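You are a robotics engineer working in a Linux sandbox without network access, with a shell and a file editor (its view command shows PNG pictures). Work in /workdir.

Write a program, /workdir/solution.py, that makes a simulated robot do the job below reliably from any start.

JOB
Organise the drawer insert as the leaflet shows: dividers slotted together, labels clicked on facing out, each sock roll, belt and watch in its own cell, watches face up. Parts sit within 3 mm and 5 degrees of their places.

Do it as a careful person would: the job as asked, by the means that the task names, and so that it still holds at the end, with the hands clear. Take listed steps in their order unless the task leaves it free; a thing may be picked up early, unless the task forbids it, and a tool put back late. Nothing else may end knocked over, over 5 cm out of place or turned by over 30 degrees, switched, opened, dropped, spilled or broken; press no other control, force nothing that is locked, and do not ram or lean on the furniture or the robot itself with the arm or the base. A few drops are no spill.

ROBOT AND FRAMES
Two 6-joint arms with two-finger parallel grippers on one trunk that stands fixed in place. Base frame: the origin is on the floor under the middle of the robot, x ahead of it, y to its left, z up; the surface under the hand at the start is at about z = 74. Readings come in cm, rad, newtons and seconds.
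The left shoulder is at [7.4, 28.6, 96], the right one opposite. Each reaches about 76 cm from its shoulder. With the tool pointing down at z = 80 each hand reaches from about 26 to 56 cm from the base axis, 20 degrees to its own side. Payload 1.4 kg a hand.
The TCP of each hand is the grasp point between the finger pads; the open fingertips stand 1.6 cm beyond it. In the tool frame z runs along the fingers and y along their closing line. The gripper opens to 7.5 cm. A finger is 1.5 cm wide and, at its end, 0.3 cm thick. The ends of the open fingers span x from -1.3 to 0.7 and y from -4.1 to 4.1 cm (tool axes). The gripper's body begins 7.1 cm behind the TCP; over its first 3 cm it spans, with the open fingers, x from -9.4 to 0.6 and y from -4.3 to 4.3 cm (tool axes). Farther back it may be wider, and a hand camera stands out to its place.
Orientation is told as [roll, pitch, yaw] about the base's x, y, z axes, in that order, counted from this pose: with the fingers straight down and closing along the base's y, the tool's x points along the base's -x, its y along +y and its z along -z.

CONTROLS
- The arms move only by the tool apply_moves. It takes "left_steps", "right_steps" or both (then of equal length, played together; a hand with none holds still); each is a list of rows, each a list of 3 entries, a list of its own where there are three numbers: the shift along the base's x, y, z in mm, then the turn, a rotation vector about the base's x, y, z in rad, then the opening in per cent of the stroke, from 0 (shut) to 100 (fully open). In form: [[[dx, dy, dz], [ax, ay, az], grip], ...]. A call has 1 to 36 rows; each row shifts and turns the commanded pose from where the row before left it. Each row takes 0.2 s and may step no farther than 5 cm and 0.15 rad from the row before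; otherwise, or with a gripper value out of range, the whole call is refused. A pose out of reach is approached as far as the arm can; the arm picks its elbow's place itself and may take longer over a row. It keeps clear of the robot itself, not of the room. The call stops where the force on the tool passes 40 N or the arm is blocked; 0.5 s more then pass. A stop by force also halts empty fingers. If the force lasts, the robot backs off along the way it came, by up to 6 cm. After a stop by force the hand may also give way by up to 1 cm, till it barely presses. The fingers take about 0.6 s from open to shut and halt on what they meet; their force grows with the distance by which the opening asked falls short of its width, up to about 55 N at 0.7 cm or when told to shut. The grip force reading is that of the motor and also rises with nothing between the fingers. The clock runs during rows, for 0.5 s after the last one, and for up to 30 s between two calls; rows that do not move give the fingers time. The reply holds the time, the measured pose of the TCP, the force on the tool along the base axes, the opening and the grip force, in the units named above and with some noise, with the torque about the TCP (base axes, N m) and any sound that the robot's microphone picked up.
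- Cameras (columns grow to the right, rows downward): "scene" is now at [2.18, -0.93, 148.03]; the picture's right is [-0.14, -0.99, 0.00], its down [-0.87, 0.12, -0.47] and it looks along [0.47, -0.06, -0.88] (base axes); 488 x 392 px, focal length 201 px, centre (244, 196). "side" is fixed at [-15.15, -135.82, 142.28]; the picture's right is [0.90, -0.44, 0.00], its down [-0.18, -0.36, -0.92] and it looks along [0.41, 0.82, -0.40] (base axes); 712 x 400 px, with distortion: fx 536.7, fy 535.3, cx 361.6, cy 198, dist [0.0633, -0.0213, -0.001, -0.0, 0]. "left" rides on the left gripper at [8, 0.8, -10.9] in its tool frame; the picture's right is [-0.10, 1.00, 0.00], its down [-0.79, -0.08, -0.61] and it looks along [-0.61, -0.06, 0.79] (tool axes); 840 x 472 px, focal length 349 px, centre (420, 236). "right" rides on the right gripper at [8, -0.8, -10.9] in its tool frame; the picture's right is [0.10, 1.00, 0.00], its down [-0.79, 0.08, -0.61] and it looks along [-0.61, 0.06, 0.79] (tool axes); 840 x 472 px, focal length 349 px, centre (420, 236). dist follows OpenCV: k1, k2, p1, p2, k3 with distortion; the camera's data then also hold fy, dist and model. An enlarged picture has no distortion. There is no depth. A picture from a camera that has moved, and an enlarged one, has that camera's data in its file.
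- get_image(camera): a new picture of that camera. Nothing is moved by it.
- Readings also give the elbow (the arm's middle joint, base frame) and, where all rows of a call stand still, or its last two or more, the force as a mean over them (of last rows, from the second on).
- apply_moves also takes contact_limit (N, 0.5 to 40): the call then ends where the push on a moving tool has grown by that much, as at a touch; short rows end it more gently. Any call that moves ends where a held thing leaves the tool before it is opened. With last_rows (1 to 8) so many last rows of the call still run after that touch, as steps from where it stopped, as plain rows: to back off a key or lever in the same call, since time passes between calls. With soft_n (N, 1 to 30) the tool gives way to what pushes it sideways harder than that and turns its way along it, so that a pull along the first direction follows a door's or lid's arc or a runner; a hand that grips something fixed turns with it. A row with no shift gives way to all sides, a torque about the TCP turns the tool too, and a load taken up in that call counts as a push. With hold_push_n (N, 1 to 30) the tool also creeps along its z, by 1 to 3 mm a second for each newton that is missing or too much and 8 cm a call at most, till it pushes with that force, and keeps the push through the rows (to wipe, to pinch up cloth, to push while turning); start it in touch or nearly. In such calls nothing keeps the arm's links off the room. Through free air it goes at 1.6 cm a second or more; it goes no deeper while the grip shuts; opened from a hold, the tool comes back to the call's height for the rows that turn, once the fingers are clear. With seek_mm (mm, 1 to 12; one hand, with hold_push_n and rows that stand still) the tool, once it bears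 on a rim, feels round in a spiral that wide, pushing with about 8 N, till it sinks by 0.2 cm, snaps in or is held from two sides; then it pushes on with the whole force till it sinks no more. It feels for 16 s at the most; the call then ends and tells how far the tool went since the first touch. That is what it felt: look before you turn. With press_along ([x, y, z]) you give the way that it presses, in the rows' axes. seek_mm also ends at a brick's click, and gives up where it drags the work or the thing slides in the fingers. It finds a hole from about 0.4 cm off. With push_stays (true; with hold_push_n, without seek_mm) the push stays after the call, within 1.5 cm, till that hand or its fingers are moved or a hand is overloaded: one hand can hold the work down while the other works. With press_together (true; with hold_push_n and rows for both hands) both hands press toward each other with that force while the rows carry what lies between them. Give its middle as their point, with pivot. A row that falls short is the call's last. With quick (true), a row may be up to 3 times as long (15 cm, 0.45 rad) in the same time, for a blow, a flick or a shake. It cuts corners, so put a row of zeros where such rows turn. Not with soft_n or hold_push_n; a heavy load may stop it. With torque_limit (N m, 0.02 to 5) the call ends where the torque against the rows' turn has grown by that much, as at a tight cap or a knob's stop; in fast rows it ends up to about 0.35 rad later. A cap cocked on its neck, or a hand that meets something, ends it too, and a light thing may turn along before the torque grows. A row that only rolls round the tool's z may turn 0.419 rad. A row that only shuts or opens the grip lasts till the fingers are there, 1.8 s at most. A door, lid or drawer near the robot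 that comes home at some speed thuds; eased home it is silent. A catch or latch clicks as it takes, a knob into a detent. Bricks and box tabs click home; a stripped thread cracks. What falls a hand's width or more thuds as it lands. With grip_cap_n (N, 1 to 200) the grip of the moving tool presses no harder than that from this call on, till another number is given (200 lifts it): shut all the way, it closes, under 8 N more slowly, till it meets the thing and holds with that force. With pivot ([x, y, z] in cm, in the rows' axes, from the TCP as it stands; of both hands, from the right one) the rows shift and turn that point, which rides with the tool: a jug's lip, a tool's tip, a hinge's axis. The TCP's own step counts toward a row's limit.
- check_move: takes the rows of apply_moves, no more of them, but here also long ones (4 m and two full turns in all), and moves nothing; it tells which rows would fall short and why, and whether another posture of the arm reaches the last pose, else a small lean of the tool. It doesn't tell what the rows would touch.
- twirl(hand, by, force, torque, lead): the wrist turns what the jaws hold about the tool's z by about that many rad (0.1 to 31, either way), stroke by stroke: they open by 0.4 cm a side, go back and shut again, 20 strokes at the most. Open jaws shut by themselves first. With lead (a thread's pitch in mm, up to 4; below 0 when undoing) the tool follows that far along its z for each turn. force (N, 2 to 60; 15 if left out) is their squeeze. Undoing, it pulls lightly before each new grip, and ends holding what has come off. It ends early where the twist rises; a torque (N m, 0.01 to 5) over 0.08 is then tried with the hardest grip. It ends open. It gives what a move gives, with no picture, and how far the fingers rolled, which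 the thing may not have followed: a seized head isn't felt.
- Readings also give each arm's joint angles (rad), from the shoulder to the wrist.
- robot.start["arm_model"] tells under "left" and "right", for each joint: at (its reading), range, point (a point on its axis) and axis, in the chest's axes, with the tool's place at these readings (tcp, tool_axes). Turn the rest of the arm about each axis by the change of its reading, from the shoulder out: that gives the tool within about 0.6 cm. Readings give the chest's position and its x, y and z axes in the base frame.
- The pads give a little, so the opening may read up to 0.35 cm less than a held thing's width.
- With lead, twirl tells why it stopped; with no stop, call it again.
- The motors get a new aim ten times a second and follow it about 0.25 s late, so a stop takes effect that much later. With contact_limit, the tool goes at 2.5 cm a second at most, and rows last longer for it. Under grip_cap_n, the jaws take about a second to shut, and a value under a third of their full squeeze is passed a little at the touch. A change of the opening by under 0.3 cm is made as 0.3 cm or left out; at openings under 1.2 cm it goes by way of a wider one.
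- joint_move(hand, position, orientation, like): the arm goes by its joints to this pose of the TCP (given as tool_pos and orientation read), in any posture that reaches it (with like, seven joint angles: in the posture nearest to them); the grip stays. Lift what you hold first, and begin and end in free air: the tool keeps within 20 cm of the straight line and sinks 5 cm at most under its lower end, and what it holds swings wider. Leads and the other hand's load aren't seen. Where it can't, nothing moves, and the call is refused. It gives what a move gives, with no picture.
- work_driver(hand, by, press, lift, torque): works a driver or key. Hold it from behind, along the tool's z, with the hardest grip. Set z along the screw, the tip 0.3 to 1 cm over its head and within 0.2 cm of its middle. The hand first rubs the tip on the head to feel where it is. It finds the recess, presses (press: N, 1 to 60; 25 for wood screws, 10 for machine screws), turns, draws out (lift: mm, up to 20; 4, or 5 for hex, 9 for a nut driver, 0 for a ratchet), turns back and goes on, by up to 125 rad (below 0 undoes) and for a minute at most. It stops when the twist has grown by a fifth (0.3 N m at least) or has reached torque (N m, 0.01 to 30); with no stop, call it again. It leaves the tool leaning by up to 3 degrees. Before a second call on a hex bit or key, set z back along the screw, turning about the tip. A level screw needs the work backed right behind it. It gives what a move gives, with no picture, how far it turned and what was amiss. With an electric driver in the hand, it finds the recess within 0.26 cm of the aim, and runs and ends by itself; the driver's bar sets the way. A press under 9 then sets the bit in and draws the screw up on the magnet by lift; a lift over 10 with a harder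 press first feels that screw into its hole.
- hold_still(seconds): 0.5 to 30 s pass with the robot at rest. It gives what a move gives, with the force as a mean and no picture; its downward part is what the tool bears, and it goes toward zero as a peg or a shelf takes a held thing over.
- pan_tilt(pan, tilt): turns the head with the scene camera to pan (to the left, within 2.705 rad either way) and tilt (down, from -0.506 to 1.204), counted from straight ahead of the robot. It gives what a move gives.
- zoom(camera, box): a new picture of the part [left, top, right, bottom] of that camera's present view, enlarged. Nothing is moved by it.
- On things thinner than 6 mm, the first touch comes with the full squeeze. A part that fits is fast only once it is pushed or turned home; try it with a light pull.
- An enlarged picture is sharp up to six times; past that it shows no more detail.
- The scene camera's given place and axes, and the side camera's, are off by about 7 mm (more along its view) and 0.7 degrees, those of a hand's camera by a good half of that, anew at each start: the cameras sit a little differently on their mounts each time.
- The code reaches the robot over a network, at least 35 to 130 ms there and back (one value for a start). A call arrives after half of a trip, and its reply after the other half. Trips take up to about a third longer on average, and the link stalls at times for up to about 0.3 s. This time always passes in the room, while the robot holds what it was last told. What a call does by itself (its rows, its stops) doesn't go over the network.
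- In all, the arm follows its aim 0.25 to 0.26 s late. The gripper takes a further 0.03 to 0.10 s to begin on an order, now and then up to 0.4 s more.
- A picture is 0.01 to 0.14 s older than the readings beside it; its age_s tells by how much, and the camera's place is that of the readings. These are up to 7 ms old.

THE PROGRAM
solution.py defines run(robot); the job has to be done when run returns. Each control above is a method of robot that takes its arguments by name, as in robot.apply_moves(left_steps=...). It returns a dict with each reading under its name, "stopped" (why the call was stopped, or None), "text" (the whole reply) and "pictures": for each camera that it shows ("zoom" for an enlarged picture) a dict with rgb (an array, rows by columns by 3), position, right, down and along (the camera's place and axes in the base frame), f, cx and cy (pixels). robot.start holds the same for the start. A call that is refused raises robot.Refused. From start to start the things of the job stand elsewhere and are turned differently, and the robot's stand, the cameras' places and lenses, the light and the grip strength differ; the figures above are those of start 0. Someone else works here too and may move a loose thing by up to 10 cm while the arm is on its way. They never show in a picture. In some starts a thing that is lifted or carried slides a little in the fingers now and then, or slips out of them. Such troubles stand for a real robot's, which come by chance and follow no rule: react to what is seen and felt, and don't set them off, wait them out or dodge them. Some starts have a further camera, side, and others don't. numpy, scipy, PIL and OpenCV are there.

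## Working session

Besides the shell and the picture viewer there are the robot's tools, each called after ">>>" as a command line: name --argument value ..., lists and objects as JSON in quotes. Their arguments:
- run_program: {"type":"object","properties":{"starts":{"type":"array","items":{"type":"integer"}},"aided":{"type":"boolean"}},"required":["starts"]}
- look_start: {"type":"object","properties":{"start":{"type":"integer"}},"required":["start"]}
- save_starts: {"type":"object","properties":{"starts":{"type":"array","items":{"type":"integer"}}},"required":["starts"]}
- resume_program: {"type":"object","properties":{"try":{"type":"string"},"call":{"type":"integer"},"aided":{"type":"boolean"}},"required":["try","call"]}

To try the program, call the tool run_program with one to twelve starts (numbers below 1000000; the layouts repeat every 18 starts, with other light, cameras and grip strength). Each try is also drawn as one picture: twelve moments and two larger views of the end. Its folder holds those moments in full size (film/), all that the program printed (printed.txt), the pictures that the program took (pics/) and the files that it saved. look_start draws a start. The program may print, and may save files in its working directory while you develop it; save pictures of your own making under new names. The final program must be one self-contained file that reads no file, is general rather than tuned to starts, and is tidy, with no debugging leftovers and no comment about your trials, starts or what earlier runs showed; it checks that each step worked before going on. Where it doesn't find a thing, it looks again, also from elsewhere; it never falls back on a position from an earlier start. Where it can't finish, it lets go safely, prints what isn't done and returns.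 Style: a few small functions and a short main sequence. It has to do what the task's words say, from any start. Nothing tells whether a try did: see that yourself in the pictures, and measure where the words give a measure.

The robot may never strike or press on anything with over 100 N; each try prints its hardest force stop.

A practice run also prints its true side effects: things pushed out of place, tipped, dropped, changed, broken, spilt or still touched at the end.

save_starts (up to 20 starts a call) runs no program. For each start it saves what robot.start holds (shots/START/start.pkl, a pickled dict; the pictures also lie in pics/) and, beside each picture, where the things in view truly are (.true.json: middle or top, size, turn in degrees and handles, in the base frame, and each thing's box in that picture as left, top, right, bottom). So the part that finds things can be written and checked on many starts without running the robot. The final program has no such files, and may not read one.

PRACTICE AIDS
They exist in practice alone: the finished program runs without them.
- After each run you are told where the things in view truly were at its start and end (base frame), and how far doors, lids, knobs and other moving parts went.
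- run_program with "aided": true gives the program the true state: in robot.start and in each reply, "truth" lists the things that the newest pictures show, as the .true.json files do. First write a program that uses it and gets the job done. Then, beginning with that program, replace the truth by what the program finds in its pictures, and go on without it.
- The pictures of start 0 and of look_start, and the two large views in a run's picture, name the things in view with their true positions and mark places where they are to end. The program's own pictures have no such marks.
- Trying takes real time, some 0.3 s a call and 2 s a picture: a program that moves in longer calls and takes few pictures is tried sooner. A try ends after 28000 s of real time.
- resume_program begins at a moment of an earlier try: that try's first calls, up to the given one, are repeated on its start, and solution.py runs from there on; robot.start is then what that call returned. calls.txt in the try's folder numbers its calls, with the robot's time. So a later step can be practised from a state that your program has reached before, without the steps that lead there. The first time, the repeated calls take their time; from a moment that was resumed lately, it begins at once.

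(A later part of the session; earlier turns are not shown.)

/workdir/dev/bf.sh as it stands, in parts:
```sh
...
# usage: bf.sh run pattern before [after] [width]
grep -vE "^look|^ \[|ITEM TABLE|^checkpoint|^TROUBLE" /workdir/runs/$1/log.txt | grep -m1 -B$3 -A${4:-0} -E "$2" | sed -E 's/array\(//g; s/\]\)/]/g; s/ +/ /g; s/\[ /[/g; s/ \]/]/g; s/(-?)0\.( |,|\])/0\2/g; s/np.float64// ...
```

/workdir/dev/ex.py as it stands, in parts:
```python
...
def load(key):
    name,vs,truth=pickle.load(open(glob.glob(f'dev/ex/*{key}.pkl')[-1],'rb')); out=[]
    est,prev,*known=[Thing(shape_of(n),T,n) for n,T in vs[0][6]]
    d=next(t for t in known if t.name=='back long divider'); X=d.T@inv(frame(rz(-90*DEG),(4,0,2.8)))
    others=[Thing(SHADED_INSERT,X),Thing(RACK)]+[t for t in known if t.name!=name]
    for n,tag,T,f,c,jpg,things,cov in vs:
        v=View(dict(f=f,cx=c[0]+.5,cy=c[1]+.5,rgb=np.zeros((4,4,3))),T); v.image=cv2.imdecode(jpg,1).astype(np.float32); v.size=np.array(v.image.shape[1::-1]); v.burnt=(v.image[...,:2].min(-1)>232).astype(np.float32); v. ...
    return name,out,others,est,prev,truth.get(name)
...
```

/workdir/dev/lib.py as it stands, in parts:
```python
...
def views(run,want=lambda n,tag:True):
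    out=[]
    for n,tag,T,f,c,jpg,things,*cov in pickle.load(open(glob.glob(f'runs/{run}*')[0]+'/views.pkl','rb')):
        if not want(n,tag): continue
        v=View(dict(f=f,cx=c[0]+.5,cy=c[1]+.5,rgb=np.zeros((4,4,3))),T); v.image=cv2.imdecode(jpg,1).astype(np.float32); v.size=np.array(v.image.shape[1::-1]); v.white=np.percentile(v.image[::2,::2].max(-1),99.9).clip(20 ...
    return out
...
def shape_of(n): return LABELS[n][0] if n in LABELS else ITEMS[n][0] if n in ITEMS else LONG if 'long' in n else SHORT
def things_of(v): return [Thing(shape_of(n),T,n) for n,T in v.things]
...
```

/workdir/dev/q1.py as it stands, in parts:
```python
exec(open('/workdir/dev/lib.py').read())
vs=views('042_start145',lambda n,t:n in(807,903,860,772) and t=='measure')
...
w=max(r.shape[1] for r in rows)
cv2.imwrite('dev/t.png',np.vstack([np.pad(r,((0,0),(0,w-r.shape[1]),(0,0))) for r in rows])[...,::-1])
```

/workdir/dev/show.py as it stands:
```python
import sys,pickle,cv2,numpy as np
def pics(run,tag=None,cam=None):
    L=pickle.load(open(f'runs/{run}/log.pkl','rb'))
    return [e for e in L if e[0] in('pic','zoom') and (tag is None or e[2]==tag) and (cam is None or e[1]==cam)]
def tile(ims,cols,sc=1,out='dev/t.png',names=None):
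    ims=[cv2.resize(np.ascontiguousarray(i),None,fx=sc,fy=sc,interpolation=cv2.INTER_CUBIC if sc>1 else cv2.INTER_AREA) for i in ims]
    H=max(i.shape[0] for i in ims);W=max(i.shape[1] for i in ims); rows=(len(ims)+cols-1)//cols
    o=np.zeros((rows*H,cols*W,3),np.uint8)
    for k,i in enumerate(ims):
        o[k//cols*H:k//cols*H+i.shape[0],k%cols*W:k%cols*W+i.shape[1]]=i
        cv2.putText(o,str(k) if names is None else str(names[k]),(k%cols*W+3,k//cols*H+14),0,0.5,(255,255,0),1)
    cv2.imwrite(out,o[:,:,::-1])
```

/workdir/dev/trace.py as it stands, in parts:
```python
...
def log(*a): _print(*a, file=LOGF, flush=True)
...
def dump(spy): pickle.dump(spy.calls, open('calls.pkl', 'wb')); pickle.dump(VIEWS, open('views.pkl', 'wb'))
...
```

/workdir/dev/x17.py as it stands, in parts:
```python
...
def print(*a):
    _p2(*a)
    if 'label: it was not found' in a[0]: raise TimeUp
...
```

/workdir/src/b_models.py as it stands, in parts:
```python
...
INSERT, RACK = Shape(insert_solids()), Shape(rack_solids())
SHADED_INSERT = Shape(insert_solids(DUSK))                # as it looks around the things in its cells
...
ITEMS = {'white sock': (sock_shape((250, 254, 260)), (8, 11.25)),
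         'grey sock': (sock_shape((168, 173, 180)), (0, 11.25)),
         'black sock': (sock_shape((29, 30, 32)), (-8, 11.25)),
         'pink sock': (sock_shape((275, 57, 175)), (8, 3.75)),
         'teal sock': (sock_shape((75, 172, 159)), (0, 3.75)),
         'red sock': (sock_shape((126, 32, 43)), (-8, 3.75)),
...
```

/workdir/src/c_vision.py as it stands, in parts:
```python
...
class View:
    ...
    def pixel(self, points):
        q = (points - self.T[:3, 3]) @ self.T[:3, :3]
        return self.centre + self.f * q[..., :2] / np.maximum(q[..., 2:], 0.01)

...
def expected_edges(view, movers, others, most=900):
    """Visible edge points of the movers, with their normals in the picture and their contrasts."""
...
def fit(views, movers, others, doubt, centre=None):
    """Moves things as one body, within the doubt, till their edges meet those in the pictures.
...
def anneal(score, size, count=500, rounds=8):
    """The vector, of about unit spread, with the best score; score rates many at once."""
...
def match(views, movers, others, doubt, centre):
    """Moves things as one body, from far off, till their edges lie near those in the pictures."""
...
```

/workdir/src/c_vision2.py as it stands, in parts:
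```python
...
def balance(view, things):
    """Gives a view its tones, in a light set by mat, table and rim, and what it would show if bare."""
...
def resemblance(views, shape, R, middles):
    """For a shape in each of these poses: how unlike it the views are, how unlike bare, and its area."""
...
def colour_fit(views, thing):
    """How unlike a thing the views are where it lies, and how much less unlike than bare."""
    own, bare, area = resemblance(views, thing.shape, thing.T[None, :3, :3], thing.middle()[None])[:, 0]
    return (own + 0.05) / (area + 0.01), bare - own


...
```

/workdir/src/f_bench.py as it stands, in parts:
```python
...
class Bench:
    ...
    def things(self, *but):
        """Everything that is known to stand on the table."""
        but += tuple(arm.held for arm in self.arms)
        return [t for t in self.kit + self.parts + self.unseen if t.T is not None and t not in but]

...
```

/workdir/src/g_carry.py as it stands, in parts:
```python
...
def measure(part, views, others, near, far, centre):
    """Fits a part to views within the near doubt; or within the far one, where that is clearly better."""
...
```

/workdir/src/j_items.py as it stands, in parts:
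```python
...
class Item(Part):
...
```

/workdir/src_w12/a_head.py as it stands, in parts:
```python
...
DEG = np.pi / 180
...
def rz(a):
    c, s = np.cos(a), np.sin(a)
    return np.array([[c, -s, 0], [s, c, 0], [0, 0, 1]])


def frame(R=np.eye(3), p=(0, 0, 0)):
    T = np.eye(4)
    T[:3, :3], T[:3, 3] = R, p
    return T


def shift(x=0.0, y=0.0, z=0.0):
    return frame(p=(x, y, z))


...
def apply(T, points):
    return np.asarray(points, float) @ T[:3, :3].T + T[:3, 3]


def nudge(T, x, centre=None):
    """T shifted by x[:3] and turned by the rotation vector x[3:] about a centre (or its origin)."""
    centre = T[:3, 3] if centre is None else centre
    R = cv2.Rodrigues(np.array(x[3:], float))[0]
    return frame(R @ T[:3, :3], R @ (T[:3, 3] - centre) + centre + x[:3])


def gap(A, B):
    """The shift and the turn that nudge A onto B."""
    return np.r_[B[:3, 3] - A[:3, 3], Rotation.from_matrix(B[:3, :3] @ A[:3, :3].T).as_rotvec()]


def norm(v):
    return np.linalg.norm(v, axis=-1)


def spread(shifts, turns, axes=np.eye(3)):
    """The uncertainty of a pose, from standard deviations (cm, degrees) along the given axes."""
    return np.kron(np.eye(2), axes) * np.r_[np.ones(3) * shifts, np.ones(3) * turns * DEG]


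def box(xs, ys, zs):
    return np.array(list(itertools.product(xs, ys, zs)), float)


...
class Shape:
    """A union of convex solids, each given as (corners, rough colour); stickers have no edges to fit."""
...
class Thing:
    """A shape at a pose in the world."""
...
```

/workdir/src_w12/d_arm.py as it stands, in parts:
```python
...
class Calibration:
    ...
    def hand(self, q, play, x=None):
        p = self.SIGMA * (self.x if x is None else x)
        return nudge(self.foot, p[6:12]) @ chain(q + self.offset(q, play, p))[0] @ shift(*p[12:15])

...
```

```bash
cd /workdir && cp -r src src_w13 && cat > dev/h0.py <<'EOF'
exec(open('/workdir/dev/lib.py').read())
def hold_cases(run):
    vs=views(run,lambda n,t:t in('measure','look')); out=[]; last=None; groups={}
    for v in vs:
        if v.tag=='look': last=v
        elif v.things[0][0] in ITEMS: groups.setdefault(v.n,(last,[]))[1].append(v)
    for n,(look,g) in groups.items():
        name,T=g[0].things[0]
        th=[t for t in things_of(look) if t.name!=name]
        d=[t for t in th if t.name=='middle short divider'][0].T; X=frame(rz((np.arctan2(d[1,0],d[0,0])+np.pi/4)%(np.pi/2)-np.pi/4),(*d[:2,3],0))
        if norm(X[:2,3])<0.25: X=np.eye(4)
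        out.append(dict(run=run,n=n,name=name,T=T,views=g,hand=g[0].cover[2].T,others=[Thing(SHADED_INSERT,X),Thing(RACK)]+th))
    return out
def tiles(rows,R=4.5,path='dev/t.png',cols=6,W=200,H=170):
    ims=[]
    for v,th,txt in rows:
        c=v.pixel(th.middle()); r=v.f*R/norm(th.middle()-v.T[:3,3]); sc=W/2/r
        M=np.array([[sc,0,W/2-sc*c[0]],[0,sc,H/2-sc*c[1]]]); im=cv2.warpAffine((255*(v.image/255)**.75).astype(np.uint8),M,(W,H),flags=cv2.INTER_AREA)
        for u in v.pixel(expected_edges(v,[th],[Thing(Shape([(box((-99,99),(-99,99),(80,81)),(20,20,90))],500),v.T)],400)[0])@M[:,:2].T+M[:,2]: cv2.circle(im,tuple(int(x) for x in np.round(u*16)),11,(255,0,0) if 'red' not in th.name and 'pink' not in th.name else (0,255,0),-1,cv2.LINE_AA,4)
        cv2.putText(im,txt,(3,12),0,.4,(255,255,0)); ims.append(im)
    ims+=[ims[0]*0]*(-len(ims)%cols); cv2.imwrite(path,np.vstack([np.hstack(ims[i:i+cols]) for i in range(0,len(ims),cols)])[...,::-1])
EOF
cat > dev/q2.py <<'EOF'
exec(open('/workdir/dev/h0.py').read())
def slipped(views, thing, hand):
    def poses(X):
        R = Rotation.from_rotvec(0.35 * X[:, 2:] * hand[:3, 1]).as_matrix()
        return R @ thing.T[:3, :3], thing.middle() + 0.7 * X[:, :2] @ hand[:3, (0, 2)].T
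    def score(X):
        own, bare, _ = resemblance(views, thing.shape, *poses(X))
        return bare - own
    R, middle = poses(anneal(score, 3, 140)[None])
    return frame(R[0], middle[0]) @ shift(*-Thing(thing.shape).middle())
rows=[]
for c in hold_cases(sys.argv[1]):
    vs=[balance(v,c['others']) for v in c['views']]; th=Thing(shape_of(c['name']),c['T'],c['name']); t=time.time()
    T=slipped(vs,th,c['hand']); t2=Thing(th.shape,T,th.name); A=c['hand'][:3,:3]
    d0=(t2.middle()-th.middle())@A, gap(th.T,t2.T)[3:]@A[:,1]/DEG
    s=fit(vs,[t2],c['others'],spread([.2,.04,.2],[.1,6,.1],A),t2.middle())[0]
    print(c['n'],c['name'],len(vs),d0[0],'%.0f'%d0[1],'->',(t2.middle()-th.middle())@A,'%.0f'%(gap(th.T,t2.T)[3:]@A[:,1]/DEG),'share %.2f'%s,np.array(colour_fit(vs,th)),np.array(colour_fit(vs,t2)),'%.1fs'%(time.time()-t))
    rows.append((vs[0],t2,'%d %.2f'%(c['n'],s)))
tiles(rows)
EOF
timeout 500 python dev/q2.py 042_start145
```

```text
556 white sock 2 [ 0.11  0.   -0.2 ] -1 -> [ 0.01 -0.01  0.02] 2 share 0.73 [ 3.27 -0.13] [ 3.16 -0.1 ] 0.2s
590 grey sock 2 [-1.51 -0.    0.68] -2 -> [-1.38 -0.05  0.68] -7 share 0.20 [ 4.24 -0.66] [ 3.17 -0.28] 0.2s
635 black sock 2 [-0.12  0.   -0.05] -62 -> [ 0.02 -0.04  0.05] -54 share 0.32 [2.57 0.58] [1.64 1.06] 0.2s
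669 pink sock 2 [-0.54  0.    0.81] -60 -> [0.01 0.   0.47] -51 share 0.63 [ 4.25 -0.04] [3.78 0.16] 0.2s
772 teal sock 2 [ 0.03  0.   -0.01] 2 -> [ 0.05 -0.01  0.06] 3 share 0.66 [2.1  1.23] [2.15 1.25] 0.2s
807 red sock 2 [0.52 0.   0.81] -30 -> [ 0.51 -0.04  0.71] -29 share 0.62 [2.61 0.91] [2.81 1.29] 0.2s
821 red sock 2 [1.8  0.   1.39] 3 -> [ 2.1  -0.09  1.64] 5 share 0.44 [ 4.29 -0.55] [2.77 1.11] 0.2s
830 red sock 2 [ 2.92 -0.    1.69] 6 -> [ 2.85 -0.02  1.63] 3 share 0.23 [ 5.92 -1.9 ] [2.9  1.03] 0.2s
845 red sock 2 [2.45 0.   0.85] 2 -> [ 2.73 -0.04  0.79] 6 share 0.28 [ 6.18 -1.85] [3.11 0.77] 0.2s
860 red sock 2 [4.19 0.   1.3 ] -83 -> [4.3  0.04 1.45] -75 share 0.57 [ 6.62 -1.26] [1.94 1.39] 0.2s
903 red sock 2 [-0.21  0.   -0.18] 15 -> [-0.26  0.03 -0.17] 12 share 0.51 [2.85 1.25] [2.56 1.27] 0.2s
954 black belt 2 [-0.5  0.   0.7] -2 -> [-0.02 -0.    0.02] -0 share 0.81 [1.04 1.41] [1.03 1.43] 0.2s
1013 brown belt 2 [-0.91 -0.   -0.07] -61 -> [-0.95  0.15 -0.05] -59 share 0.65 [2.69 0.09] [0.75 1.75] 0.2s
1024 brown belt 2 [-0.77 -0.   -0.32] -61 -> [-0.88  0.11 -0.17] -59 share 0.65 [2.73 0.18] [0.88 1.9 ] 0.2s
1039 brown belt 2 [-0.65  0.   -0.51] -56 -> [-0.71 -0.   -0.48] -57 share 0.64 [2.89 0.11] [0.72 1.94] 0.2s
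1057 brown belt 2 [-0.71 -0.   -0.57] -57 -> [-0.71 -0.   -0.57] -56 share 0.63 [2.74 0.23] [0.74 1.95] 0.2s
1106 brown belt 2 [-1.95 -0.    1.78] 47 -> [-1.66  0.    1.64] 48 share 0.33 [3.62 0.22] [2.81 1.2 ] 0.2s
1144 brown belt 2 [ 0.01  0.   -0.09] -0 -> [-0.    0.01 -0.01] -0 share 0.71 [2.78 0.74] [2.78 0.75] 0.2s
1180 brown belt 2 [-0.33 -0.    0.78] 128 -> [-0.41 -0.01  0.93] 128 share 0.39 [ 4.28 -0.09] [1.14 1.86] 0.2s
1215 cream belt 2 [-0.73 -0.    1.33] -65 -> [-0.46 -0.04  1.34] -59 share 0.52 [1.99 1.32] [0.88 2.26] 0.3s
1264 gold watch 2 [ 0.18 -0.   -0.14] 11 -> [-0.03  0.    0.03] -0 share 0.43 [2.62 0.22] [2.64 0.24] 0.3s
1301 blue watch 2 [0.53 0.   1.6 ] 44 -> [0.6  0.03 1.42] 39 share 0.25 [3.38 0.07] [2.57 0.1 ] 0.3s
1331 red watch 2 [0.17 0.   1.34] 18 -> [0.13 0.02 1.34] 20 share 0.31 [ 3.83 -0.42] [2.34 0.1 ] 0.3s
```

View /workdir/dev/t.png

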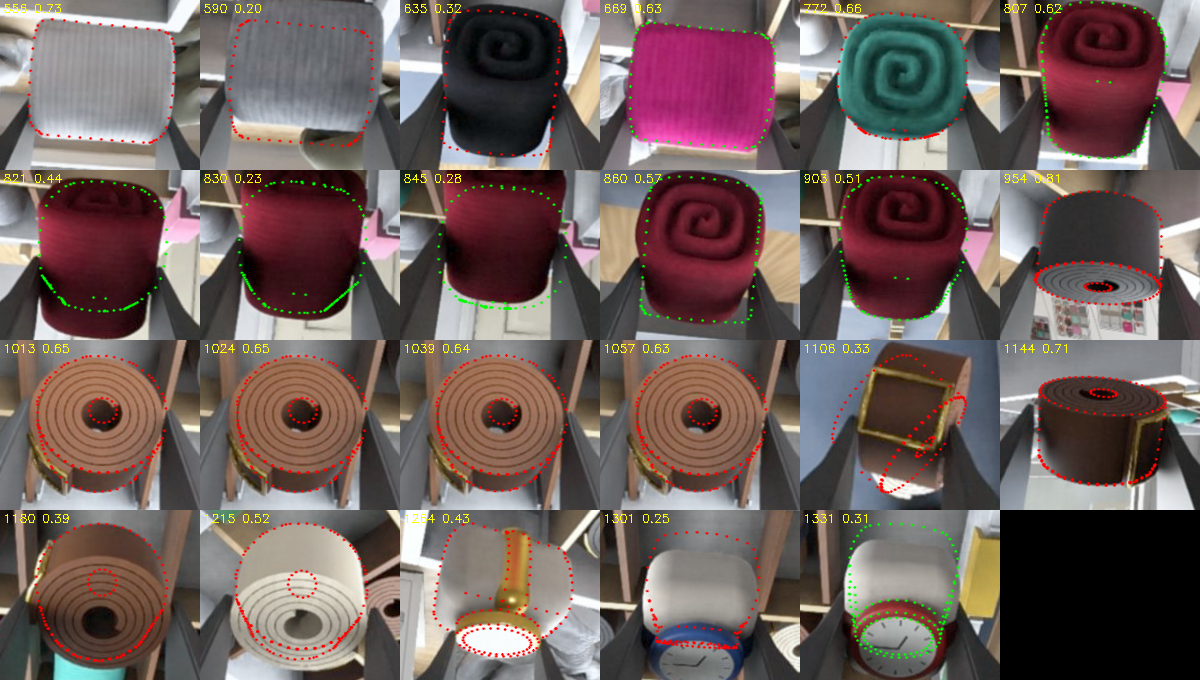

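```bash
cd /workdir && cat >> dev/h0.py <<'EOF'
import re
def with_priors(run):
    cs=hold_cases(run); L=[l for l in open(glob.glob(f'runs/{run}*')[0]+'/log.txt') if re.match(r'  measure \w+ (sock|belt|watch)',l)]
    assert len(L)==len(cs),(len(L),len(cs))
    for c,l in zip(cs,L):
        res=eval('['+re.sub(r'\) \(','),(',l[l.index('('):])+']',{'array':np.array})
        s,d,a=max(res,key=lambda r:r[0]); c['old']=s; c['prior']=nudge(c['T'],-np.r_[d,a*DEG])
    return cs
def err(c,T,ref=None):
    sh=shape_of(c['name']); a,b=Thing(sh,c['T'] if ref is None else ref),Thing(sh,T); A=c['hand'][:3,:3]
    return (b.middle()-a.middle())@A, gap(a.T,b.T)[3:]@A[:,1]/DEG
def item_of(c,T):
    it=Item(c['name'],shape_of(c['name']),np.eye(4)); it.T=T; return it
def old_way(c,T):
    part=item_of(c,T); axes=c['hand'][:3,:3]; slide,turn=(0.2,0.3)
    near = spread([slide, 0.04, slide], [0.2 * turn, turn, 0.2 * turn], axes)
    far = spread([0.5, 0.02, 0.5], [0.1, min(125 / part.breadth, 12), 0.1], axes)
    s=measure(part,c['views'],c['others'],near,far,c['hand'][:3,3]); return s,part.T
EOF
cat > dev/q3.py <<'EOF'
exec(open('/workdir/dev/h0.py').read())
def slipped(views, thing, hand, turn):
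    def poses(X):
        R = Rotation.from_rotvec(turn * DEG * X[:, 2:] * hand[:3, 1]).as_matrix()
        return R @ thing.T[:3, :3], thing.middle() + 0.7 * X[:, :2] @ hand[:3, (0, 2)].T
    def score(X):
        own, bare, _ = resemblance(views, thing.shape, *poses(X))
        return bare - own
    R, middle = poses(anneal(score, 3, 140)[None])
    return frame(R[0], middle[0]) @ shift(*-Thing(thing.shape).middle())
def cands(c,T):
    vs,others,hand=c['views'],c['others'],c['hand']; A=hand[:3,:3]; sh=shape_of(c['name']); out=[]; pad=apply(hand,(-.13,0,.8))
    def add(tag,T1,far,turn):
        t=Thing(sh,T1)
        if far: match(vs,[t],others,spread([far,.02,far],[.1,turn,.1],A),t.middle())
        s=fit(vs,[t],others,spread([.2,.04,.2],[.06,max(.3,turn/2),.06],A),t.middle())[0]
        out.append((tag,s,*colour_fit(vs,t),*err(c,t.T,T),*err(c,t.T)))
    add('near',T,0,0.3); add('slide',T,.6,0.3); add('slide',T,.3,0.3)
    for a in range(-60,61,20): add('rot',nudge(T,np.r_[0,0,0,a*DEG*A[:,1]],pad),.5,6)
    add('col0',slipped(vs,Thing(sh,T),hand,0),.3,.3)
    T2=slipped(vs,Thing(sh,T),hand,20)
    add('col',T2,0,6); add('col',T2,.3,6)
    return out
R=np.random.default_rng(int(sys.argv[1])); D=[]
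for run in sys.argv[2:]:
    for c in with_priors(run):
        c['views']=[balance(v,c['others']) for v in c['views']]; A=c['hand'][:3,:3]; pad=apply(c['hand'],(-.13,0,.8))
        for kind in ('real','slide','turn','big'):
            if kind!='real' and c['old']<.42: continue
            ph=R.uniform(0,6.3); d=A@np.array([np.cos(ph),0,np.sin(ph)])*R.uniform(.3,1.1)
            a={'real':0,'slide':0,'turn':R.uniform(5,20),'big':R.uniform(20,60)}[kind]*R.choice([-1,1])
            T=c['prior'] if kind=='real' else nudge(c['T'],np.r_[d,a*DEG*A[:,1]],pad)
            t=time.time(); s,To=old_way(c,T); t1=time.time(); C=cands(c,T)
            D.append(dict(run=run,n=c['n'],name=c['name'],kind=kind,rec=c['old'],old=(s,*err(c,To)),C=C,t=(t1-t,time.time()-t1)))
    pickle.dump(D,open(f'/tmp/q3_{sys.argv[1]}.pkl','wb')); print(run,len(D),D[-1]['t'],flush=True)
EOF
export OMP_NUM_THREADS=1 OPENBLAS_NUM_THREADS=1
(timeout 560 python dev/q3.py 0 042_start145 042_start148 042_start152 041_start133 041_start137 038_start131 > /tmp/q3_0.txt 2>&1 &) ; timeout 560 python dev/q3.py 1 038_start128 038_start130 037_start112 037_start116 042_start144 042_start149 2>&1 | tail; cat /tmp/q3_0.txt | tail
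```

```text
038_start128 62 (0.7472922801971436, 3.751343011856079)
038_start130 123 (0.6766810417175293, 3.2941207885742188)
042_start145 65 (0.8038136959075928, 3.743386745452881)
042_start148 110 (0.8129298686981201, 3.8426737785339355)
042_start152 160 (0.6485204696655273, 3.0715861320495605)
```

```bash
cd /workdir && export OMP_NUM_THREADS=1 OPENBLAS_NUM_THREADS=1
(timeout 1700 python dev/q3.py 2 041_start133 041_start137 038_start131 033_start102 033_start105 042_start150 > /tmp/q3_2.txt 2>&1 &) ; (timeout 1700 python dev/q3.py 3 037_start112 037_start116 042_start144 042_start149 033_start97 033_start103 > /tmp/q3_3.txt 2>&1 &)
cat > dev/q4.py <<'EOF'
import pickle,glob,numpy as np,sys
np.set_printoptions(precision=2,suppress=True,linewidth=170)
D=sum((pickle.load(open(f,'rb')) for f in glob.glob('/tmp/q3_*.pkl')),[])
n=np.linalg.norm
def good(d,a): return n(d)<.35 and abs(a)<8
def pick(d,use,h_far,h_rot,h_deg,kg,km):
    best=None
    for tag,s,mis,gain,dp,da,ep,ea in d['C']:
        if tag not in use: continue
        m=s+kg*gain-km*mis-(tag!='near')*h_far-(tag in('rot','col'))*h_rot-h_deg*min(abs(da),45)/45
        if best is None or m>best[0]: best=(m,tag,s,dp,da,ep,ea)
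    return best
def table(*a):
    return [np.mean([good(*pick(d,*a)[5:]) for d in D if d['kind']==k and d['rec']>=.42 and (d['run'],d['n']) not in BAD]) for k in('real','slide','turn','big')]
BAD={('042_start145',807),('042_start145',860)}
if __name__=='__main__':
    print(len(D),'old',np.array([np.mean([good(*d['old'][1:]) for d in D if d['kind']==k and d['rec']>=.42 and (d['run'],d['n']) not in BAD]) for k in('real','slide','turn','big')]))
    for use in (('near','slide','rot'),('near','slide','col0','col'),('near','slide','col'),('near','slide','rot','col'),('near','slide','rot','col0','col')):
        for p in ((.03,.05,.05,0,0),(.03,.05,.1,0,0),(.03,.05,.05,.07,0),(.03,.05,.1,.07,0),(.03,.05,.1,.15,0),(.03,.03,.1,.07,0)):
            print(use,p,np.array(table(use,*p)))
EOF
python dev/q4.py
```

```text
283 old [1.   0.74 0.65 0.28]
('near', 'slide', 'rot') (0.03, 0.05, 0.05, 0, 0) [0.95 0.88 0.69 0.69]
('near', 'slide', 'rot') (0.03, 0.05, 0.1, 0, 0) [0.97 0.88 0.69 0.69]
('near', 'slide', 'rot') (0.03, 0.05, 0.05, 0.07, 0) [0.95 0.88 0.69 0.71]
('near', 'slide', 'rot') (0.03, 0.05, 0.1, 0.07, 0) [0.95 0.86 0.66 0.68]
('near', 'slide', 'rot') (0.03, 0.05, 0.1, 0.15, 0) [0.95 0.86 0.66 0.65]
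('near', 'slide', 'rot') (0.03, 0.03, 0.1, 0.07, 0) [0.94 0.88 0.69 0.71]
('near', 'slide', 'col0', 'col') (0.03, 0.05, 0.05, 0, 0) [0.98 0.83 0.46 0.28]
('near', 'slide', 'col0', 'col') (0.03, 0.05, 0.1, 0, 0) [0.98 0.83 0.46 0.28]
('near', 'slide', 'col0', 'col') (0.03, 0.05, 0.05, 0.07, 0) [0.98 0.83 0.48 0.31]
('near', 'slide', 'col0', 'col') (0.03, 0.05, 0.1, 0.07, 0) [0.98 0.83 0.48 0.29]
('near', 'slide', 'col0', 'col') (0.03, 0.05, 0.1, 0.15, 0) [0.97 0.83 0.48 0.28]
('near', 'slide', 'col0', 'col') (0.03, 0.03, 0.1, 0.07, 0) [0.98 0.83 0.48 0.31]
('near', 'slide', 'col') (0.03, 0.05, 0.05, 0, 0) [0.98 0.85 0.49 0.28]
('near', 'slide', 'col') (0.03, 0.05, 0.1, 0, 0) [0.98 0.85 0.49 0.28]
('near', 'slide', 'col') (0.03, 0.05, 0.05, 0.07, 0) [0.98 0.85 0.49 0.31]
('near', 'slide', 'col') (0.03, 0.05, 0.1, 0.07, 0) [0.98 0.85 0.49 0.29]
('near', 'slide', 'col') (0.03, 0.05, 0.1, 0.15, 0) [0.97 0.85 0.49 0.28]
('near', 'slide', 'col') (0.03, 0.03, 0.1, 0.07, 0) [0.98 0.85 0.51 0.31]
('near', 'slide', 'rot', 'col') (0.03, 0.05, 0.05, 0, 0) [0.95 0.89 0.69 0.71]
('near', 'slide', 'rot', 'col') (0.03, 0.05, 0.1, 0, 0) [0.97 0.89 0.69 0.71]
('near', 'slide', 'rot', 'col') (0.03, 0.05, 0.05, 0.07, 0) [0.95 0.88 0.69 0.71]
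('near', 'slide', 'rot', 'col') (0.03, 0.05, 0.1, 0.07, 0) [0.95 0.88 0.69 0.71]
('near', 'slide', 'rot', 'col') (0.03, 0.05, 0.1, 0.15, 0) [0.94 0.85 0.69 0.65]
('near', 'slide', 'rot', 'col') (0.03, 0.03, 0.1, 0.07, 0) [0.94 0.89 0.69 0.72]
('near', 'slide', 'rot', 'col0', 'col') (0.03, 0.05, 0.05, 0, 0) [0.95 0.88 0.68 0.71]
('near', 'slide', 'rot', 'col0', 'col') (0.03, 0.05, 0.1, 0, 0) [0.97 0.88 0.68 0.71]
('near', 'slide', 'rot', 'col0', 'col') (0.03, 0.05, 0.05, 0.07, 0) [0.95 0.86 0.69 0.71]
('near', 'slide', 'rot', 'col0', 'col') (0.03, 0.05, 0.1, 0.07, 0) [0.95 0.86 0.69 0.69]
('near', 'slide', 'rot', 'col0', 'col') (0.03, 0.05, 0.1, 0.15, 0) [0.94 0.83 0.68 0.65]
('near', 'slide', 'rot', 'col0', 'col') (0.03, 0.03, 0.1, 0.07, 0) [0.94 0.88 0.69 0.71]
```

```bash
cd /workdir && cat > dev/q5.py <<'EOF'
import sys; sys.path.insert(0,'dev')
from q4 import *
for d in D:
    if d['kind'] in sys.argv[1:] and d['rec']>=.42:
        b=pick(d,('near','slide','rot','col'),.03,.05,.1,0,0)
        if not good(*b[5:]):
            g=[c for c in d['C'] if good(c[6],c[7])]
            print(d['kind'],d['run'][9:],d['n'],d['name'],'rec',d['rec'],'picked',b[1],'%.2f'%b[2],b[5],'%.0f'%b[6],'| right:',[(c[0],round(c[1],2)) for c in g][:3])
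EOF
python dev/q5.py real slide turn | sed 's/np.float64//g' | cut -c1-190
```

```text
slide 145 556 white sock rec 0.71 picked rot 0.84 [-0.06  0.07  0.19] -18 | right: [('near', (0.35)), ('slide', (0.73)), ('slide', (0.73))]
turn 145 556 white sock rec 0.71 picked rot 0.86 [-0.07  0.08  0.21] -18 | right: [('slide', (0.74)), ('slide', (0.75)), ('rot', (0.64))]
slide 145 590 grey sock rec 0.54 picked rot 0.69 [0.18 0.04 0.17] 47 | right: []
turn 145 590 grey sock rec 0.54 picked slide 0.71 [0.   0.02 0.21] 15 | right: [('rot', (0.63))]
turn 145 635 black sock rec 0.8 picked slide 0.58 [-0.03  0.02  0.35] -14 | right: []
real 145 669 pink sock rec 0.61 picked rot 0.75 [ 0.02  0.01 -0.03] -11 | right: [('near', (0.55)), ('slide', (0.58)), ('slide', (0.63))]
slide 145 669 pink sock rec 0.61 picked rot 0.73 [ 0.01  0.01 -0.05] -14 | right: [('slide', (0.57)), ('slide', (0.58)), ('rot', (0.68))]
turn 145 669 pink sock rec 0.61 picked rot 0.67 [ 0.01 -0.    0.09] 12 | right: []
real 145 807 red sock rec 0.43 picked slide 0.62 [ 0.51 -0.05  0.69] -28 | right: []
slide 145 807 red sock rec 0.43 picked rot 0.61 [ 0.49 -0.06  0.68] -27 | right: [('col', (0.32))]
turn 145 807 red sock rec 0.43 picked rot 0.60 [ 0.51 -0.04  0.71] -29 | right: [('col', (0.33))]
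turn 145 860 red sock rec 0.75 picked col 0.66 [ 4.42 -0.08  1.16] -13 | right: []
turn 145 903 red sock rec 0.62 picked near 0.55 [ 0.08 -0.02  0.17] -10 | right: [('rot', (0.51)), ('rot', (0.61)), ('col', (0.47))]
turn 148 611 white sock rec 0.51 picked slide 0.55 [ 0.11 -0.    0.17] 13 | right: [('rot', (0.39)), ('rot', (0.46)), ('col', (0.51))]
slide 148 642 grey sock rec 0.67 picked rot 0.55 [0.16 0.   0.19] 10 | right: [('slide', (0.36)), ('slide', (0.39)), ('rot', (0.53))]
turn 148 642 grey sock rec 0.67 picked rot 0.50 [-0.56 -0.12 -2.69] 35 | right: []
turn 148 886 brown belt rec 0.43 picked slide 0.39 [0.09 0.02 1.06] 11 | right: [('rot', (0.44)), ('rot', (0.32))]
turn 152 709 grey sock rec 0.63 picked rot 0.64 [ 0.42 -0.13  0.68] 34 | right: []
turn 152 859 teal sock rec 0.5 picked slide 0.41 [-0.05  0.04  0.12] 13 | right: [('rot', (0.47)), ('rot', (0.42))]
real 128 583 grey sock rec 0.62 picked slide 0.61 [-0.14  0.12  0.41] 1 | right: [('near', (0.51))]
slide 128 583 grey sock rec 0.62 picked slide 0.64 [-0.16  0.12  0.41] 1 | right: [('near', (0.59))]
turn 128 583 grey sock rec 0.62 picked slide 0.42 [-0.18  0.11  0.66] 17 | right: []
turn 128 610 grey sock rec 0.53 picked rot 0.48 [-0.52 -0.02 -0.1 ] 15 | right: []
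turn 128 799 teal sock rec 0.6 picked near 0.43 [ 0.    0.01 -0.64] -19 | right: []
slide 128 1021 brown belt rec 0.47 picked slide 0.40 [ 0.32 -0.18 -0.49] 0 | right: []
turn 128 1021 brown belt rec 0.47 picked near 0.48 [0.42 0.02 0.5 ] 14 | right: [('rot', (0.51))]
turn 128 1135 gold watch rec 0.49 picked rot 0.40 [ 0.11 -0.03  0.51] 34 | right: []
turn 130 645 white sock rec 0.55 picked slide 0.50 [0.   0.01 0.5 ] 17 | right: [('rot', (0.45))]
turn 130 676 grey sock rec 0.59 picked slide 0.59 [-0.48 -0.02 -0.27] -15 | right: [('rot', (0.63)), ('rot', (0.62))]
slide 130 819 teal sock rec 0.48 picked col 0.59 [-0.45  0.1  -0.46] 17 | right: [('rot', (0.51)), ('col0', (0.5))]
turn 130 819 teal sock rec 0.48 picked col 0.61 [-0.48  0.11 -0.44] 17 | right: [('rot', (0.47))]
turn 130 955 brown belt rec 0.42 picked slide 0.39 [0.29 0.05 0.89] 14 | right: []
turn 130 1119 gold watch rec 0.48 picked slide 0.45 [0.11 0.05 0.27] 10 | right: [('rot', (0.42))]
```

```bash
cd /workdir && sleep 560; cat /tmp/q3_[23].txt
```

```text
041_start133 45 (0.768120288848877, 3.5279042720794678)
041_start137 98 (0.7759504318237305, 3.6418001651763916)
038_start131 152 (0.7427995204925537, 3.5892107486724854)
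037_start112 53 (0.6508829593658447, 3.2588164806365967)
037_start116 95 (0.8359596729278564, 3.7921574115753174)
042_start144 143 (0.7870442867279053, 3.9079768657684326)
```

```bash
cd /workdir && python - <<'EOF'
import re,numpy as np
L=open('/tmp/m.txt').read().splitlines()
for l in L:
    res=eval('['+re.sub(r'\) \(','),(',l[l.index('('):])+']')
    if len(res)>1 and res[1][0]>res[0][0] and (np.linalg.norm(res[1][1])>.4 or np.linalg.norm(res[1][2])>4): print(l[:l.index('(')],res[0][0],res[1])
EOF
```

```text
033 102 white sock  0.64 (0.67, [0.46, 0.06, 0], [0, -6.1, 0])
033 102 grey sock  0.28 (0.3, [1.95, 0.04, 0.59], [0.1, -13.9, 0])
033 105 grey sock  0.23 (0.32, [-0.03, -0.55, -1.36], [-11.9, 0, 0.1])
033 107 pink sock  0.5 (0.53, [0.37, 0, -0.12], [0, -6.2, -0.1])
037 112 gold watch  0.25 (0.37, [0.04, 0.2, 0.5], [3.4, 0, 0])
037 112 red watch  0.39 (0.53, [0, 0.71, -0.16], [0.6, 0, 0])
037 116 red watch  0.3 (0.41, [-0.04, 0.11, -0.47], [2.2, 0, 0])
037 118 white sock  0.65 (0.67, [-0.61, -0.03, -0.07], [0, 14.2, 0.1])
037 120 black sock  0.48 (0.62, [0.02, -0.4, -0.02], [-0.2, 0, 0])
037 120 pink sock  0.66 (0.69, [1.07, 0, 0.39], [0, -27.6, 0])
037 120 pink sock  0.66 (0.67, [-0.7, 0.06, -0.08], [1.8, 17.1, -0.2])
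037 122 black sock  0.6 (0.69, [0.01, -0.13, 0.12], [-4.1, 0, 0])
037 122 teal sock  0.67 (0.69, [-0.32, 0.01, -0.04], [0.1, 9.8, 0])
038 128 black belt  0.32 (0.37, [0, 0.12, 0.41], [-6.8, 6.8, 0])
038 131 brown belt  0.3 (0.33, [0.15, -0.45, -0.36], [-9.4, -0.1, 0])
041 135 brown belt  0.38 (0.39, [0.05, -0.54, 0.29], [-4.4, 0, 0])
042 145 red sock  0.26 (0.43, [-0.09, -0.76, -0.11], [-27.4, 0.1, 0.3])
042 145 red sock  0.17 (0.36, [-0.11, 1.16, 1.64], [4.7, 0, 0.1])
042 145 red sock  0.27 (0.38, [0.12, 0.87, 1.32], [3.9, 0, 0])
042 148 gold watch  0.23 (0.37, [0.01, 0.2, -0.67], [0, 0.1, 0])
```

```bash
cd /workdir && sleep 420; cat > dev/q6.py <<'EOF'
import sys; sys.path.insert(0,'dev')
from q4 import *
def pick2(d,sure,use,h0,hd,thr,hr,kg=0):
    C=d['C']; m=lambda c:c[1]+kg*(c[3]-C[0][3])-(c[0]!='near')*h0-hd*n(c[4])-(c[0] in('rot','col'))*hr
    if C[0][1]>sure: return C[0]
    b=max([c for c in C if c[0] in('near','slide','col0') and c[0] in use],key=m)
    if b[1]>thr: return b
    return max([c for c in C if c[0] in use],key=m)
def tab(*a): return np.array([np.mean([good(*pick2(d,*a)[6:]) for d in D if d['kind']==k and d['rec']>=.42 and (d['run'],d['n']) not in BAD]) for k in('real','slide','turn','big')])
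if __name__=='__main__':
  print(len(D),'old',np.array([np.mean([good(*d['old'][1:]) for d in D if d['kind']==k and d['rec']>=.42 and (d['run'],d['n']) not in BAD]) for k in('real','slide','turn','big')]))
  for use in (('near','slide','rot'),('near','slide','rot','col0'),('near','slide','rot','col0','col')):
    for sure in (.55,.7):
        for p in ((.03,0,.5,.15),(0,.06,.5,.15),(0,.06,.45,.1),(0,.06,.5,.1),(0,.06,.5,.1,.07),(0,.1,.5,.15)):
            print(len(use),sure,p,tab(sure,use,*p))
  for d in D:
    if d['kind']=='real':
        b=pick2(d,.55,('near','slide','rot','col0'),0,.06,.5,.1)
        if b[1]<.42 or n(b[4])>.35 or abs(b[5])>4: print(d['run'],d['n'],d['name'],'rec',d['rec'],'near %.2f'%d['C'][0][1],'->',b[0],'%.2f'%b[1],b[4],'%.0f'%b[5],'| vs rec',b[6],'%.0f'%b[7])
EOF
python dev/q6.py
```

```text
833 old [0.99 0.72 0.62 0.27]
3 0.55 (0.03, 0, 0.5, 0.15) [0.99 0.87 0.58 0.62]
3 0.55 (0, 0.06, 0.5, 0.15) [0.98 0.87 0.57 0.61]
3 0.55 (0, 0.06, 0.45, 0.1) [0.98 0.88 0.51 0.6 ]
3 0.55 (0, 0.06, 0.5, 0.1) [0.98 0.88 0.61 0.64]
3 0.55 (0, 0.06, 0.5, 0.1, 0.07) [0.98 0.88 0.6  0.66]
3 0.55 (0, 0.1, 0.5, 0.15) [0.99 0.87 0.56 0.6 ]
3 0.7 (0.03, 0, 0.5, 0.15) [0.98 0.88 0.58 0.62]
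3 0.7 (0, 0.06, 0.5, 0.15) [0.98 0.88 0.58 0.61]
3 0.7 (0, 0.06, 0.45, 0.1) [0.98 0.89 0.51 0.6 ]
3 0.7 (0, 0.06, 0.5, 0.1) [0.98 0.89 0.61 0.64]
3 0.7 (0, 0.06, 0.5, 0.1, 0.07) [0.98 0.89 0.61 0.66]
3 0.7 (0, 0.1, 0.5, 0.15) [0.98 0.88 0.57 0.6 ]
4 0.55 (0.03, 0, 0.5, 0.15) [0.99 0.88 0.55 0.61]
4 0.55 (0, 0.06, 0.5, 0.15) [0.98 0.88 0.55 0.6 ]
4 0.55 (0, 0.06, 0.45, 0.1) [0.98 0.89 0.48 0.59]
4 0.55 (0, 0.06, 0.5, 0.1) [0.98 0.89 0.58 0.64]
4 0.55 (0, 0.06, 0.5, 0.1, 0.07) [0.98 0.89 0.58 0.65]
4 0.55 (0, 0.1, 0.5, 0.15) [0.99 0.88 0.54 0.6 ]
4 0.7 (0.03, 0, 0.5, 0.15) [0.98 0.88 0.55 0.61]
4 0.7 (0, 0.06, 0.5, 0.15) [0.98 0.89 0.55 0.6 ]
4 0.7 (0, 0.06, 0.45, 0.1) [0.98 0.89 0.48 0.59]
4 0.7 (0, 0.06, 0.5, 0.1) [0.98 0.89 0.58 0.64]
4 0.7 (0, 0.06, 0.5, 0.1, 0.07) [0.98 0.89 0.59 0.65]
4 0.7 (0, 0.1, 0.5, 0.15) [0.98 0.89 0.54 0.6 ]
5 0.55 (0.03, 0, 0.5, 0.15) [0.99 0.88 0.57 0.62]
5 0.55 (0, 0.06, 0.5, 0.15) [0.98 0.88 0.57 0.61]
5 0.55 (0, 0.06, 0.45, 0.1) [0.98 0.89 0.48 0.6 ]
5 0.55 (0, 0.06, 0.5, 0.1) [0.98 0.89 0.59 0.65]
5 0.55 (0, 0.06, 0.5, 0.1, 0.07) [0.98 0.89 0.59 0.66]
5 0.55 (0, 0.1, 0.5, 0.15) [0.99 0.88 0.56 0.61]
5 0.7 (0.03, 0, 0.5, 0.15) [0.98 0.88 0.57 0.62]
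5 0.7 (0, 0.06, 0.5, 0.15) [0.98 0.89 0.57 0.61]
5 0.7 (0, 0.06, 0.45, 0.1) [0.98 0.89 0.48 0.6 ]
5 0.7 (0, 0.06, 0.5, 0.1) [0.98 0.89 0.59 0.65]
5 0.7 (0, 0.06, 0.5, 0.1, 0.07) [0.97 0.89 0.59 0.66]
5 0.7 (0, 0.1, 0.5, 0.15) [0.98 0.89 0.56 0.61]
042_start145 807 red sock rec 0.43 near 0.29 -> col0 0.63 [0.32 0.03 1.17] -0 | vs rec [ 0.51 -0.05  0.69] -28
042_start145 821 red sock rec 0.36 near 0.29 -> rot 0.52 [ 0.44 -0.09  0.7 ] -50 | vs rec [ 2.29 -0.19  1.1 ] -45
042_start145 830 red sock rec 0.38 near 0.27 -> rot 0.52 [-1.04 -0.06 -0.04] -3 | vs rec [0.37 0.06 0.44] 0
042_start145 845 red sock rec 0.33 near 0.23 -> slide 0.39 [-0.16  0.01  0.8 ] 0 | vs rec [0.07 0.01 0.73] 0
042_start145 1013 brown belt rec 0.28 near 0.34 -> rot 0.59 [-0.84 -0.07 -0.31] -56 | vs rec [-0.86 -0.06 -0.33] -56
042_start145 1024 brown belt rec 0.31 near 0.40 -> rot 0.58 [-0.84 -0.08 -0.35] -57 | vs rec [-0.78 -0.11 -0.46] -57
042_start145 1039 brown belt rec 0.3 near 0.36 -> rot 0.62 [-0.83  0.06 -0.06] -57 | vs rec [-0.7  -0.01 -0.5 ] -57
042_start145 1057 brown belt rec 0.36 near 0.38 -> rot 0.63 [-0.72  0.01 -0.47] -57 | vs rec [-0.71 -0.   -0.58] -56
042_start145 1106 brown belt rec 0.19 near 0.21 -> near 0.21 [ 0.06 -0.08 -0.21] -0 | vs rec [ 0.34 -0.02 -0.65] -0
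042_start145 1215 cream belt rec 0.72 near 0.72 -> near 0.72 [ 0.16 -0.07 -0.43] 1 | vs rec [ 0.01 -0.   -0.02] 0
042_start148 886 brown belt rec 0.43 near 0.42 -> near 0.42 [ 0.13 -0.05 -0.21] -0 | vs rec [ 0.01  0.01 -0.01] -0
042_start148 956 gold watch rec 0.37 near 0.27 -> slide 0.53 [ 0.05 -0.03  0.71] -0 | vs rec [ 0.01 -0.02  0.01] -0
042_start152 1016 brown belt rec 0.38 near 0.41 -> near 0.41 [-0.1  -0.06  0.08] -0 | vs rec [-0.02  0.02  0.01] -0
038_start128 583 grey sock rec 0.62 near 0.51 -> slide 0.61 [-0.35  0.18  0.61] -0 | vs rec [-0.14  0.12  0.41] 1
038_start128 910 black belt rec 0.37 near 0.38 -> rot 0.51 [-0.08 -0.06 -0.05] 72 | vs rec [ 0.23 -0.15  0.19] 62
038_start128 943 black belt rec 0.4 near 0.41 -> col0 0.49 [-0.11 -0.03  0.43] -1 | vs rec [-0.21 -0.13  0.4 ] -1
038_start128 1060 cream belt rec 0.66 near 0.65 -> near 0.65 [ 0.28  0.03 -0.32] 3 | vs rec [ 0.   -0.   -0.01] 0
038_start130 955 brown belt rec 0.42 near 0.40 -> near 0.40 [ 0.05 -0.05 -0.26] 1 | vs rec [-0.02 -0.    0.01] -0
038_start130 1194 blue watch rec 0.52 near 0.53 -> near 0.53 [-0.02  0.04  0.35] -1 | vs rec [-0.01  0.01  0.03] 0
038_start130 1224 blue watch rec 0.32 near 0.33 -> near 0.33 [-0.07 -0.02  0.01] -0 | vs rec [-0.01  0.    0.03] 0
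037_start112 966 gold watch rec 0.37 near 0.35 -> col0 0.52 [-0.3  -0.06 -0.41] -0 | vs rec [-0.06 -0.02  0.03] 3
037_start112 1053 red watch rec 0.53 near 0.25 -> slide 0.67 [-0.69  0.    0.18] -0 | vs rec [-0.    0.    0.02] 0
037_start116 931 brown belt rec 0.37 near 0.37 -> col0 0.37 [-0.02 -0.01  0.45] -0 | vs rec [ 0.34  0.05 -0.13] 0
037_start116 1082 red watch rec 0.41 near 0.29 -> slide 0.50 [0.   0.03 0.46] -2 | vs rec [ 0.02 -0.01 -0.01] 1
042_start144 805 brown belt rec 0.55 near 0.56 -> near 0.56 [-0.42 -0.04  0.44] 0 | vs rec [-0.   -0.01 -0.01] -0
042_start149 894 brown belt rec 0.43 near 0.43 -> slide 0.46 [-0.11 -0.1   0.4 ] 1 | vs rec [-0.14 -0.02  0.43] 1
033_start97 622 white sock rec 0.33 near 0.40 -> near 0.40 [-0.01 -0.    0.14] -0 | vs rec [-0.01 -0.01  0.01] -0
033_start97 1003 cream belt rec 0.72 near 0.73 -> near 0.73 [-0.36  0.03  0.15] -0 | vs rec [ 0. -0.  0.] 0
033_start97 1058 gold watch rec 0.28 near 0.31 -> near 0.31 [ 0.14  0.03 -0.32] -1 | vs rec [ 0.14  0.04 -0.25] -1
033_start97 1133 red watch rec 0.6 near 0.63 -> near 0.63 [-0.36  0.03  0.15] -0 | vs rec [-0.    0.   -0.01] -0
033_start103 972 gold watch rec 0.25 near 0.35 -> rot 0.46 [-0.07  0.03 -0.16] -6 | vs rec [-0.12  0.01  0.1 ] -5
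041_start133 950 gold watch rec 0.28 near 0.29 -> col0 0.33 [-0.31  0.02  0.05] -0 | vs rec [-0.41 -0.03  0.25] -0
041_start137 1000 brown belt rec 0.31 near 0.37 -> slide 0.39 [ 0.49 -0.02 -0.41] -1 | vs rec [ 0.3  -0.08 -0.25] -1
041_start137 1186 red watch rec 0.66 near 0.47 -> slide 0.67 [-0.59  0.03  0.06] 0 | vs rec [-0.01  0.    0.01] 0
038_start131 1177 brown belt rec 0.57 near 0.54 -> slide 0.75 [ 0.26 -0.02  0.26] 0 | vs rec [-0.   -0.01  0.11] -0
038_start131 1209 brown belt rec 0.33 near 0.38 -> col0 0.43 [-0.3   0.12  0.69] -1 | vs rec [ 0.11 -0.02  0.33] 9
038_start131 1328 gold watch rec 0.35 near 0.38 -> near 0.38 [ 0.12 -0.03 -0.22] -1 | vs rec [ 0.01 -0.01 -0.02] 0
038_start131 1413 red watch rec 0.61 near 0.66 -> near 0.66 [-0.35  0.01 -0.08] 0 | vs rec [ 0.01 -0.   -0.01] -0
033_start102 732 grey sock rec 0.3 near 0.28 -> rot 0.56 [-1.63  0.   -0.62] -38 | vs rec [-0.26 -0.02 -0.09] -24
033_start102 813 black sock rec 0.42 near 0.54 -> slide 0.66 [ 0.44 -0.01 -0.14] 0 | vs rec [ 0.37 -0.02 -0.24] -1
033_start105 700 grey sock rec 0.32 near 0.26 -> slide 0.72 [ 0.37 -0.06  1.1 ] 0 | vs rec [-0.04 -0.04 -0.25] 12
```

```bash
cd /workdir && grep -n "loose\|sure" src/*.py | grep -v measure | cut -c1-170; grep -n "^def clearance" -A16 src/a_head.py; grep -n "set_down" src/*.py | cut -c1-150
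```

```text
src/f_bench.py:142:        """Measures the insert again; if it has been shifted, its places and contents go along."""
src/g_carry.py:10:    squeeze, loose = 200, (0.12, 3.0)   # the force of the grip on it; how far it shifts and turns in that
src/g_carry.py:13:    sure = 0.8                          # the share of its edges that leaves no doubt of a fit
src/g_carry.py:201:        if results[0][0] > part.sure:
src/g_carry.py:210:    """Measures where a held part sits between the fingers, in which it may have slid."""
src/g_carry.py:213:    slide, turn = part.loose
src/h_dividers.py:51:    loose, hover, headroom, drags = (0.12, 0.55), 7.0, 10.0, 0
src/j_items.py:7:    squeeze, loose, hover, headroom, watched, sure = 20, (0.2, 0.3), 6.7, 9.0, False, 0.55
src/g_carry.py:220:def set_down(bench, arm, place):
src/g_carry.py:258:    for spot in [Spot(arm.held.origin, arm.held.origin, set_down)] + spots[:2]:
src/i_labels.py:70:            stops.append(Spot(shift(z=0.05) @ put, rest, set_down))
src/j_items.py:56:        return [Spot(shift(z=drop) @ place @ frame(rz(yaw)), place @ frame(rz(yaw)), set_down, drop)
src/j_items.py:74:                spots.append(Spot(T, T, set_down, 4 * (1 - R[2, 2]) + (place[1, 3] > 0)))
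```

```bash
cd /workdir && grep -n "^def clearance" -A14 src/*.py | cut -d- -f3- | head -40; grep -n "def distance" -A14 src/*.py | cut -d- -f3-; cat dev/sub.py
```

```text
src/e_motion.py:3:def clearances(parts, obstacles, cap):
    """The least distance of each obstacle from these things, up to cap."""
    points = np.vstack([apply(t.T, t.shape.points) for t in parts])
    low, high, least = points.min(0) - cap, points.max(0) + cap, np.full(len(obstacles), float(cap))
    for k, obstacle in enumerate(obstacles):
        corners = apply(obstacle.T, obstacle.shape.corners)
        if (corners.min(0) < high).all() and (corners.max(0) > low).all():
            least[k] = obstacle.distance(points, cap).min()
            edges = apply(obstacle.T, obstacle.shape.points)
            edges = edges[((edges > low) & (edges < high)).all(1)]
            if len(edges):
                least[k] = min(least[k], *[t.distance(edges, cap).min() for t in parts])
    return least


src/e_motion.py:18:def clearance(parts, obstacles, cap=2.0):
    return clearances(parts, obstacles, cap).min()


def raised(hand, height):
    """A hand's pose moved up, square to its closing line."""
    up = np.array([0, 0, 1]) - hand[2, 1] * hand[:3, 1]
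    return shift(*up * height / norm(up)) @ hand


def eased(count):
    return (1 - np.cos(np.pi * np.arange(1, count + 1) / count)) / 2


class Arm:
src/a_head.py:124:    def distance(self, points, cap=2.0):
        """How far each point lies outside this thing (below 0: inside), up to cap."""
        local = apply(inv(self.T), points)
        d = np.full(len(local), cap)
        near = (self.shape.low < local.max(0) + cap) & (self.shape.high > local.min(0) - cap)
        for k in np.flatnonzero(near.all(1)):
            faces = self.shape.faces[k]
            d = np.minimum(d, (faces[:, :3] @ local.T + faces[:, 3:]).max(0))
        return d


def _p(f): return f if '.' in f else '/workdir/src/%s.py'%f
def sub(f,*pairs):
    f=_p(f); s=open(f).read()
    for a,b in zip(pairs[::2],pairs[1::2]):
        assert s.count(a)==1,(f,a,s.count(a)); s=s.replace(a,b)
    open(f,'w').write(s)
def between(f,a,b,new):
    f=_p(f); s=open(f).read(); i=s.index(a); j=s.index(b,i) if b else len(s); open(f,'w').write(s[:i]+new+s[j:])
```

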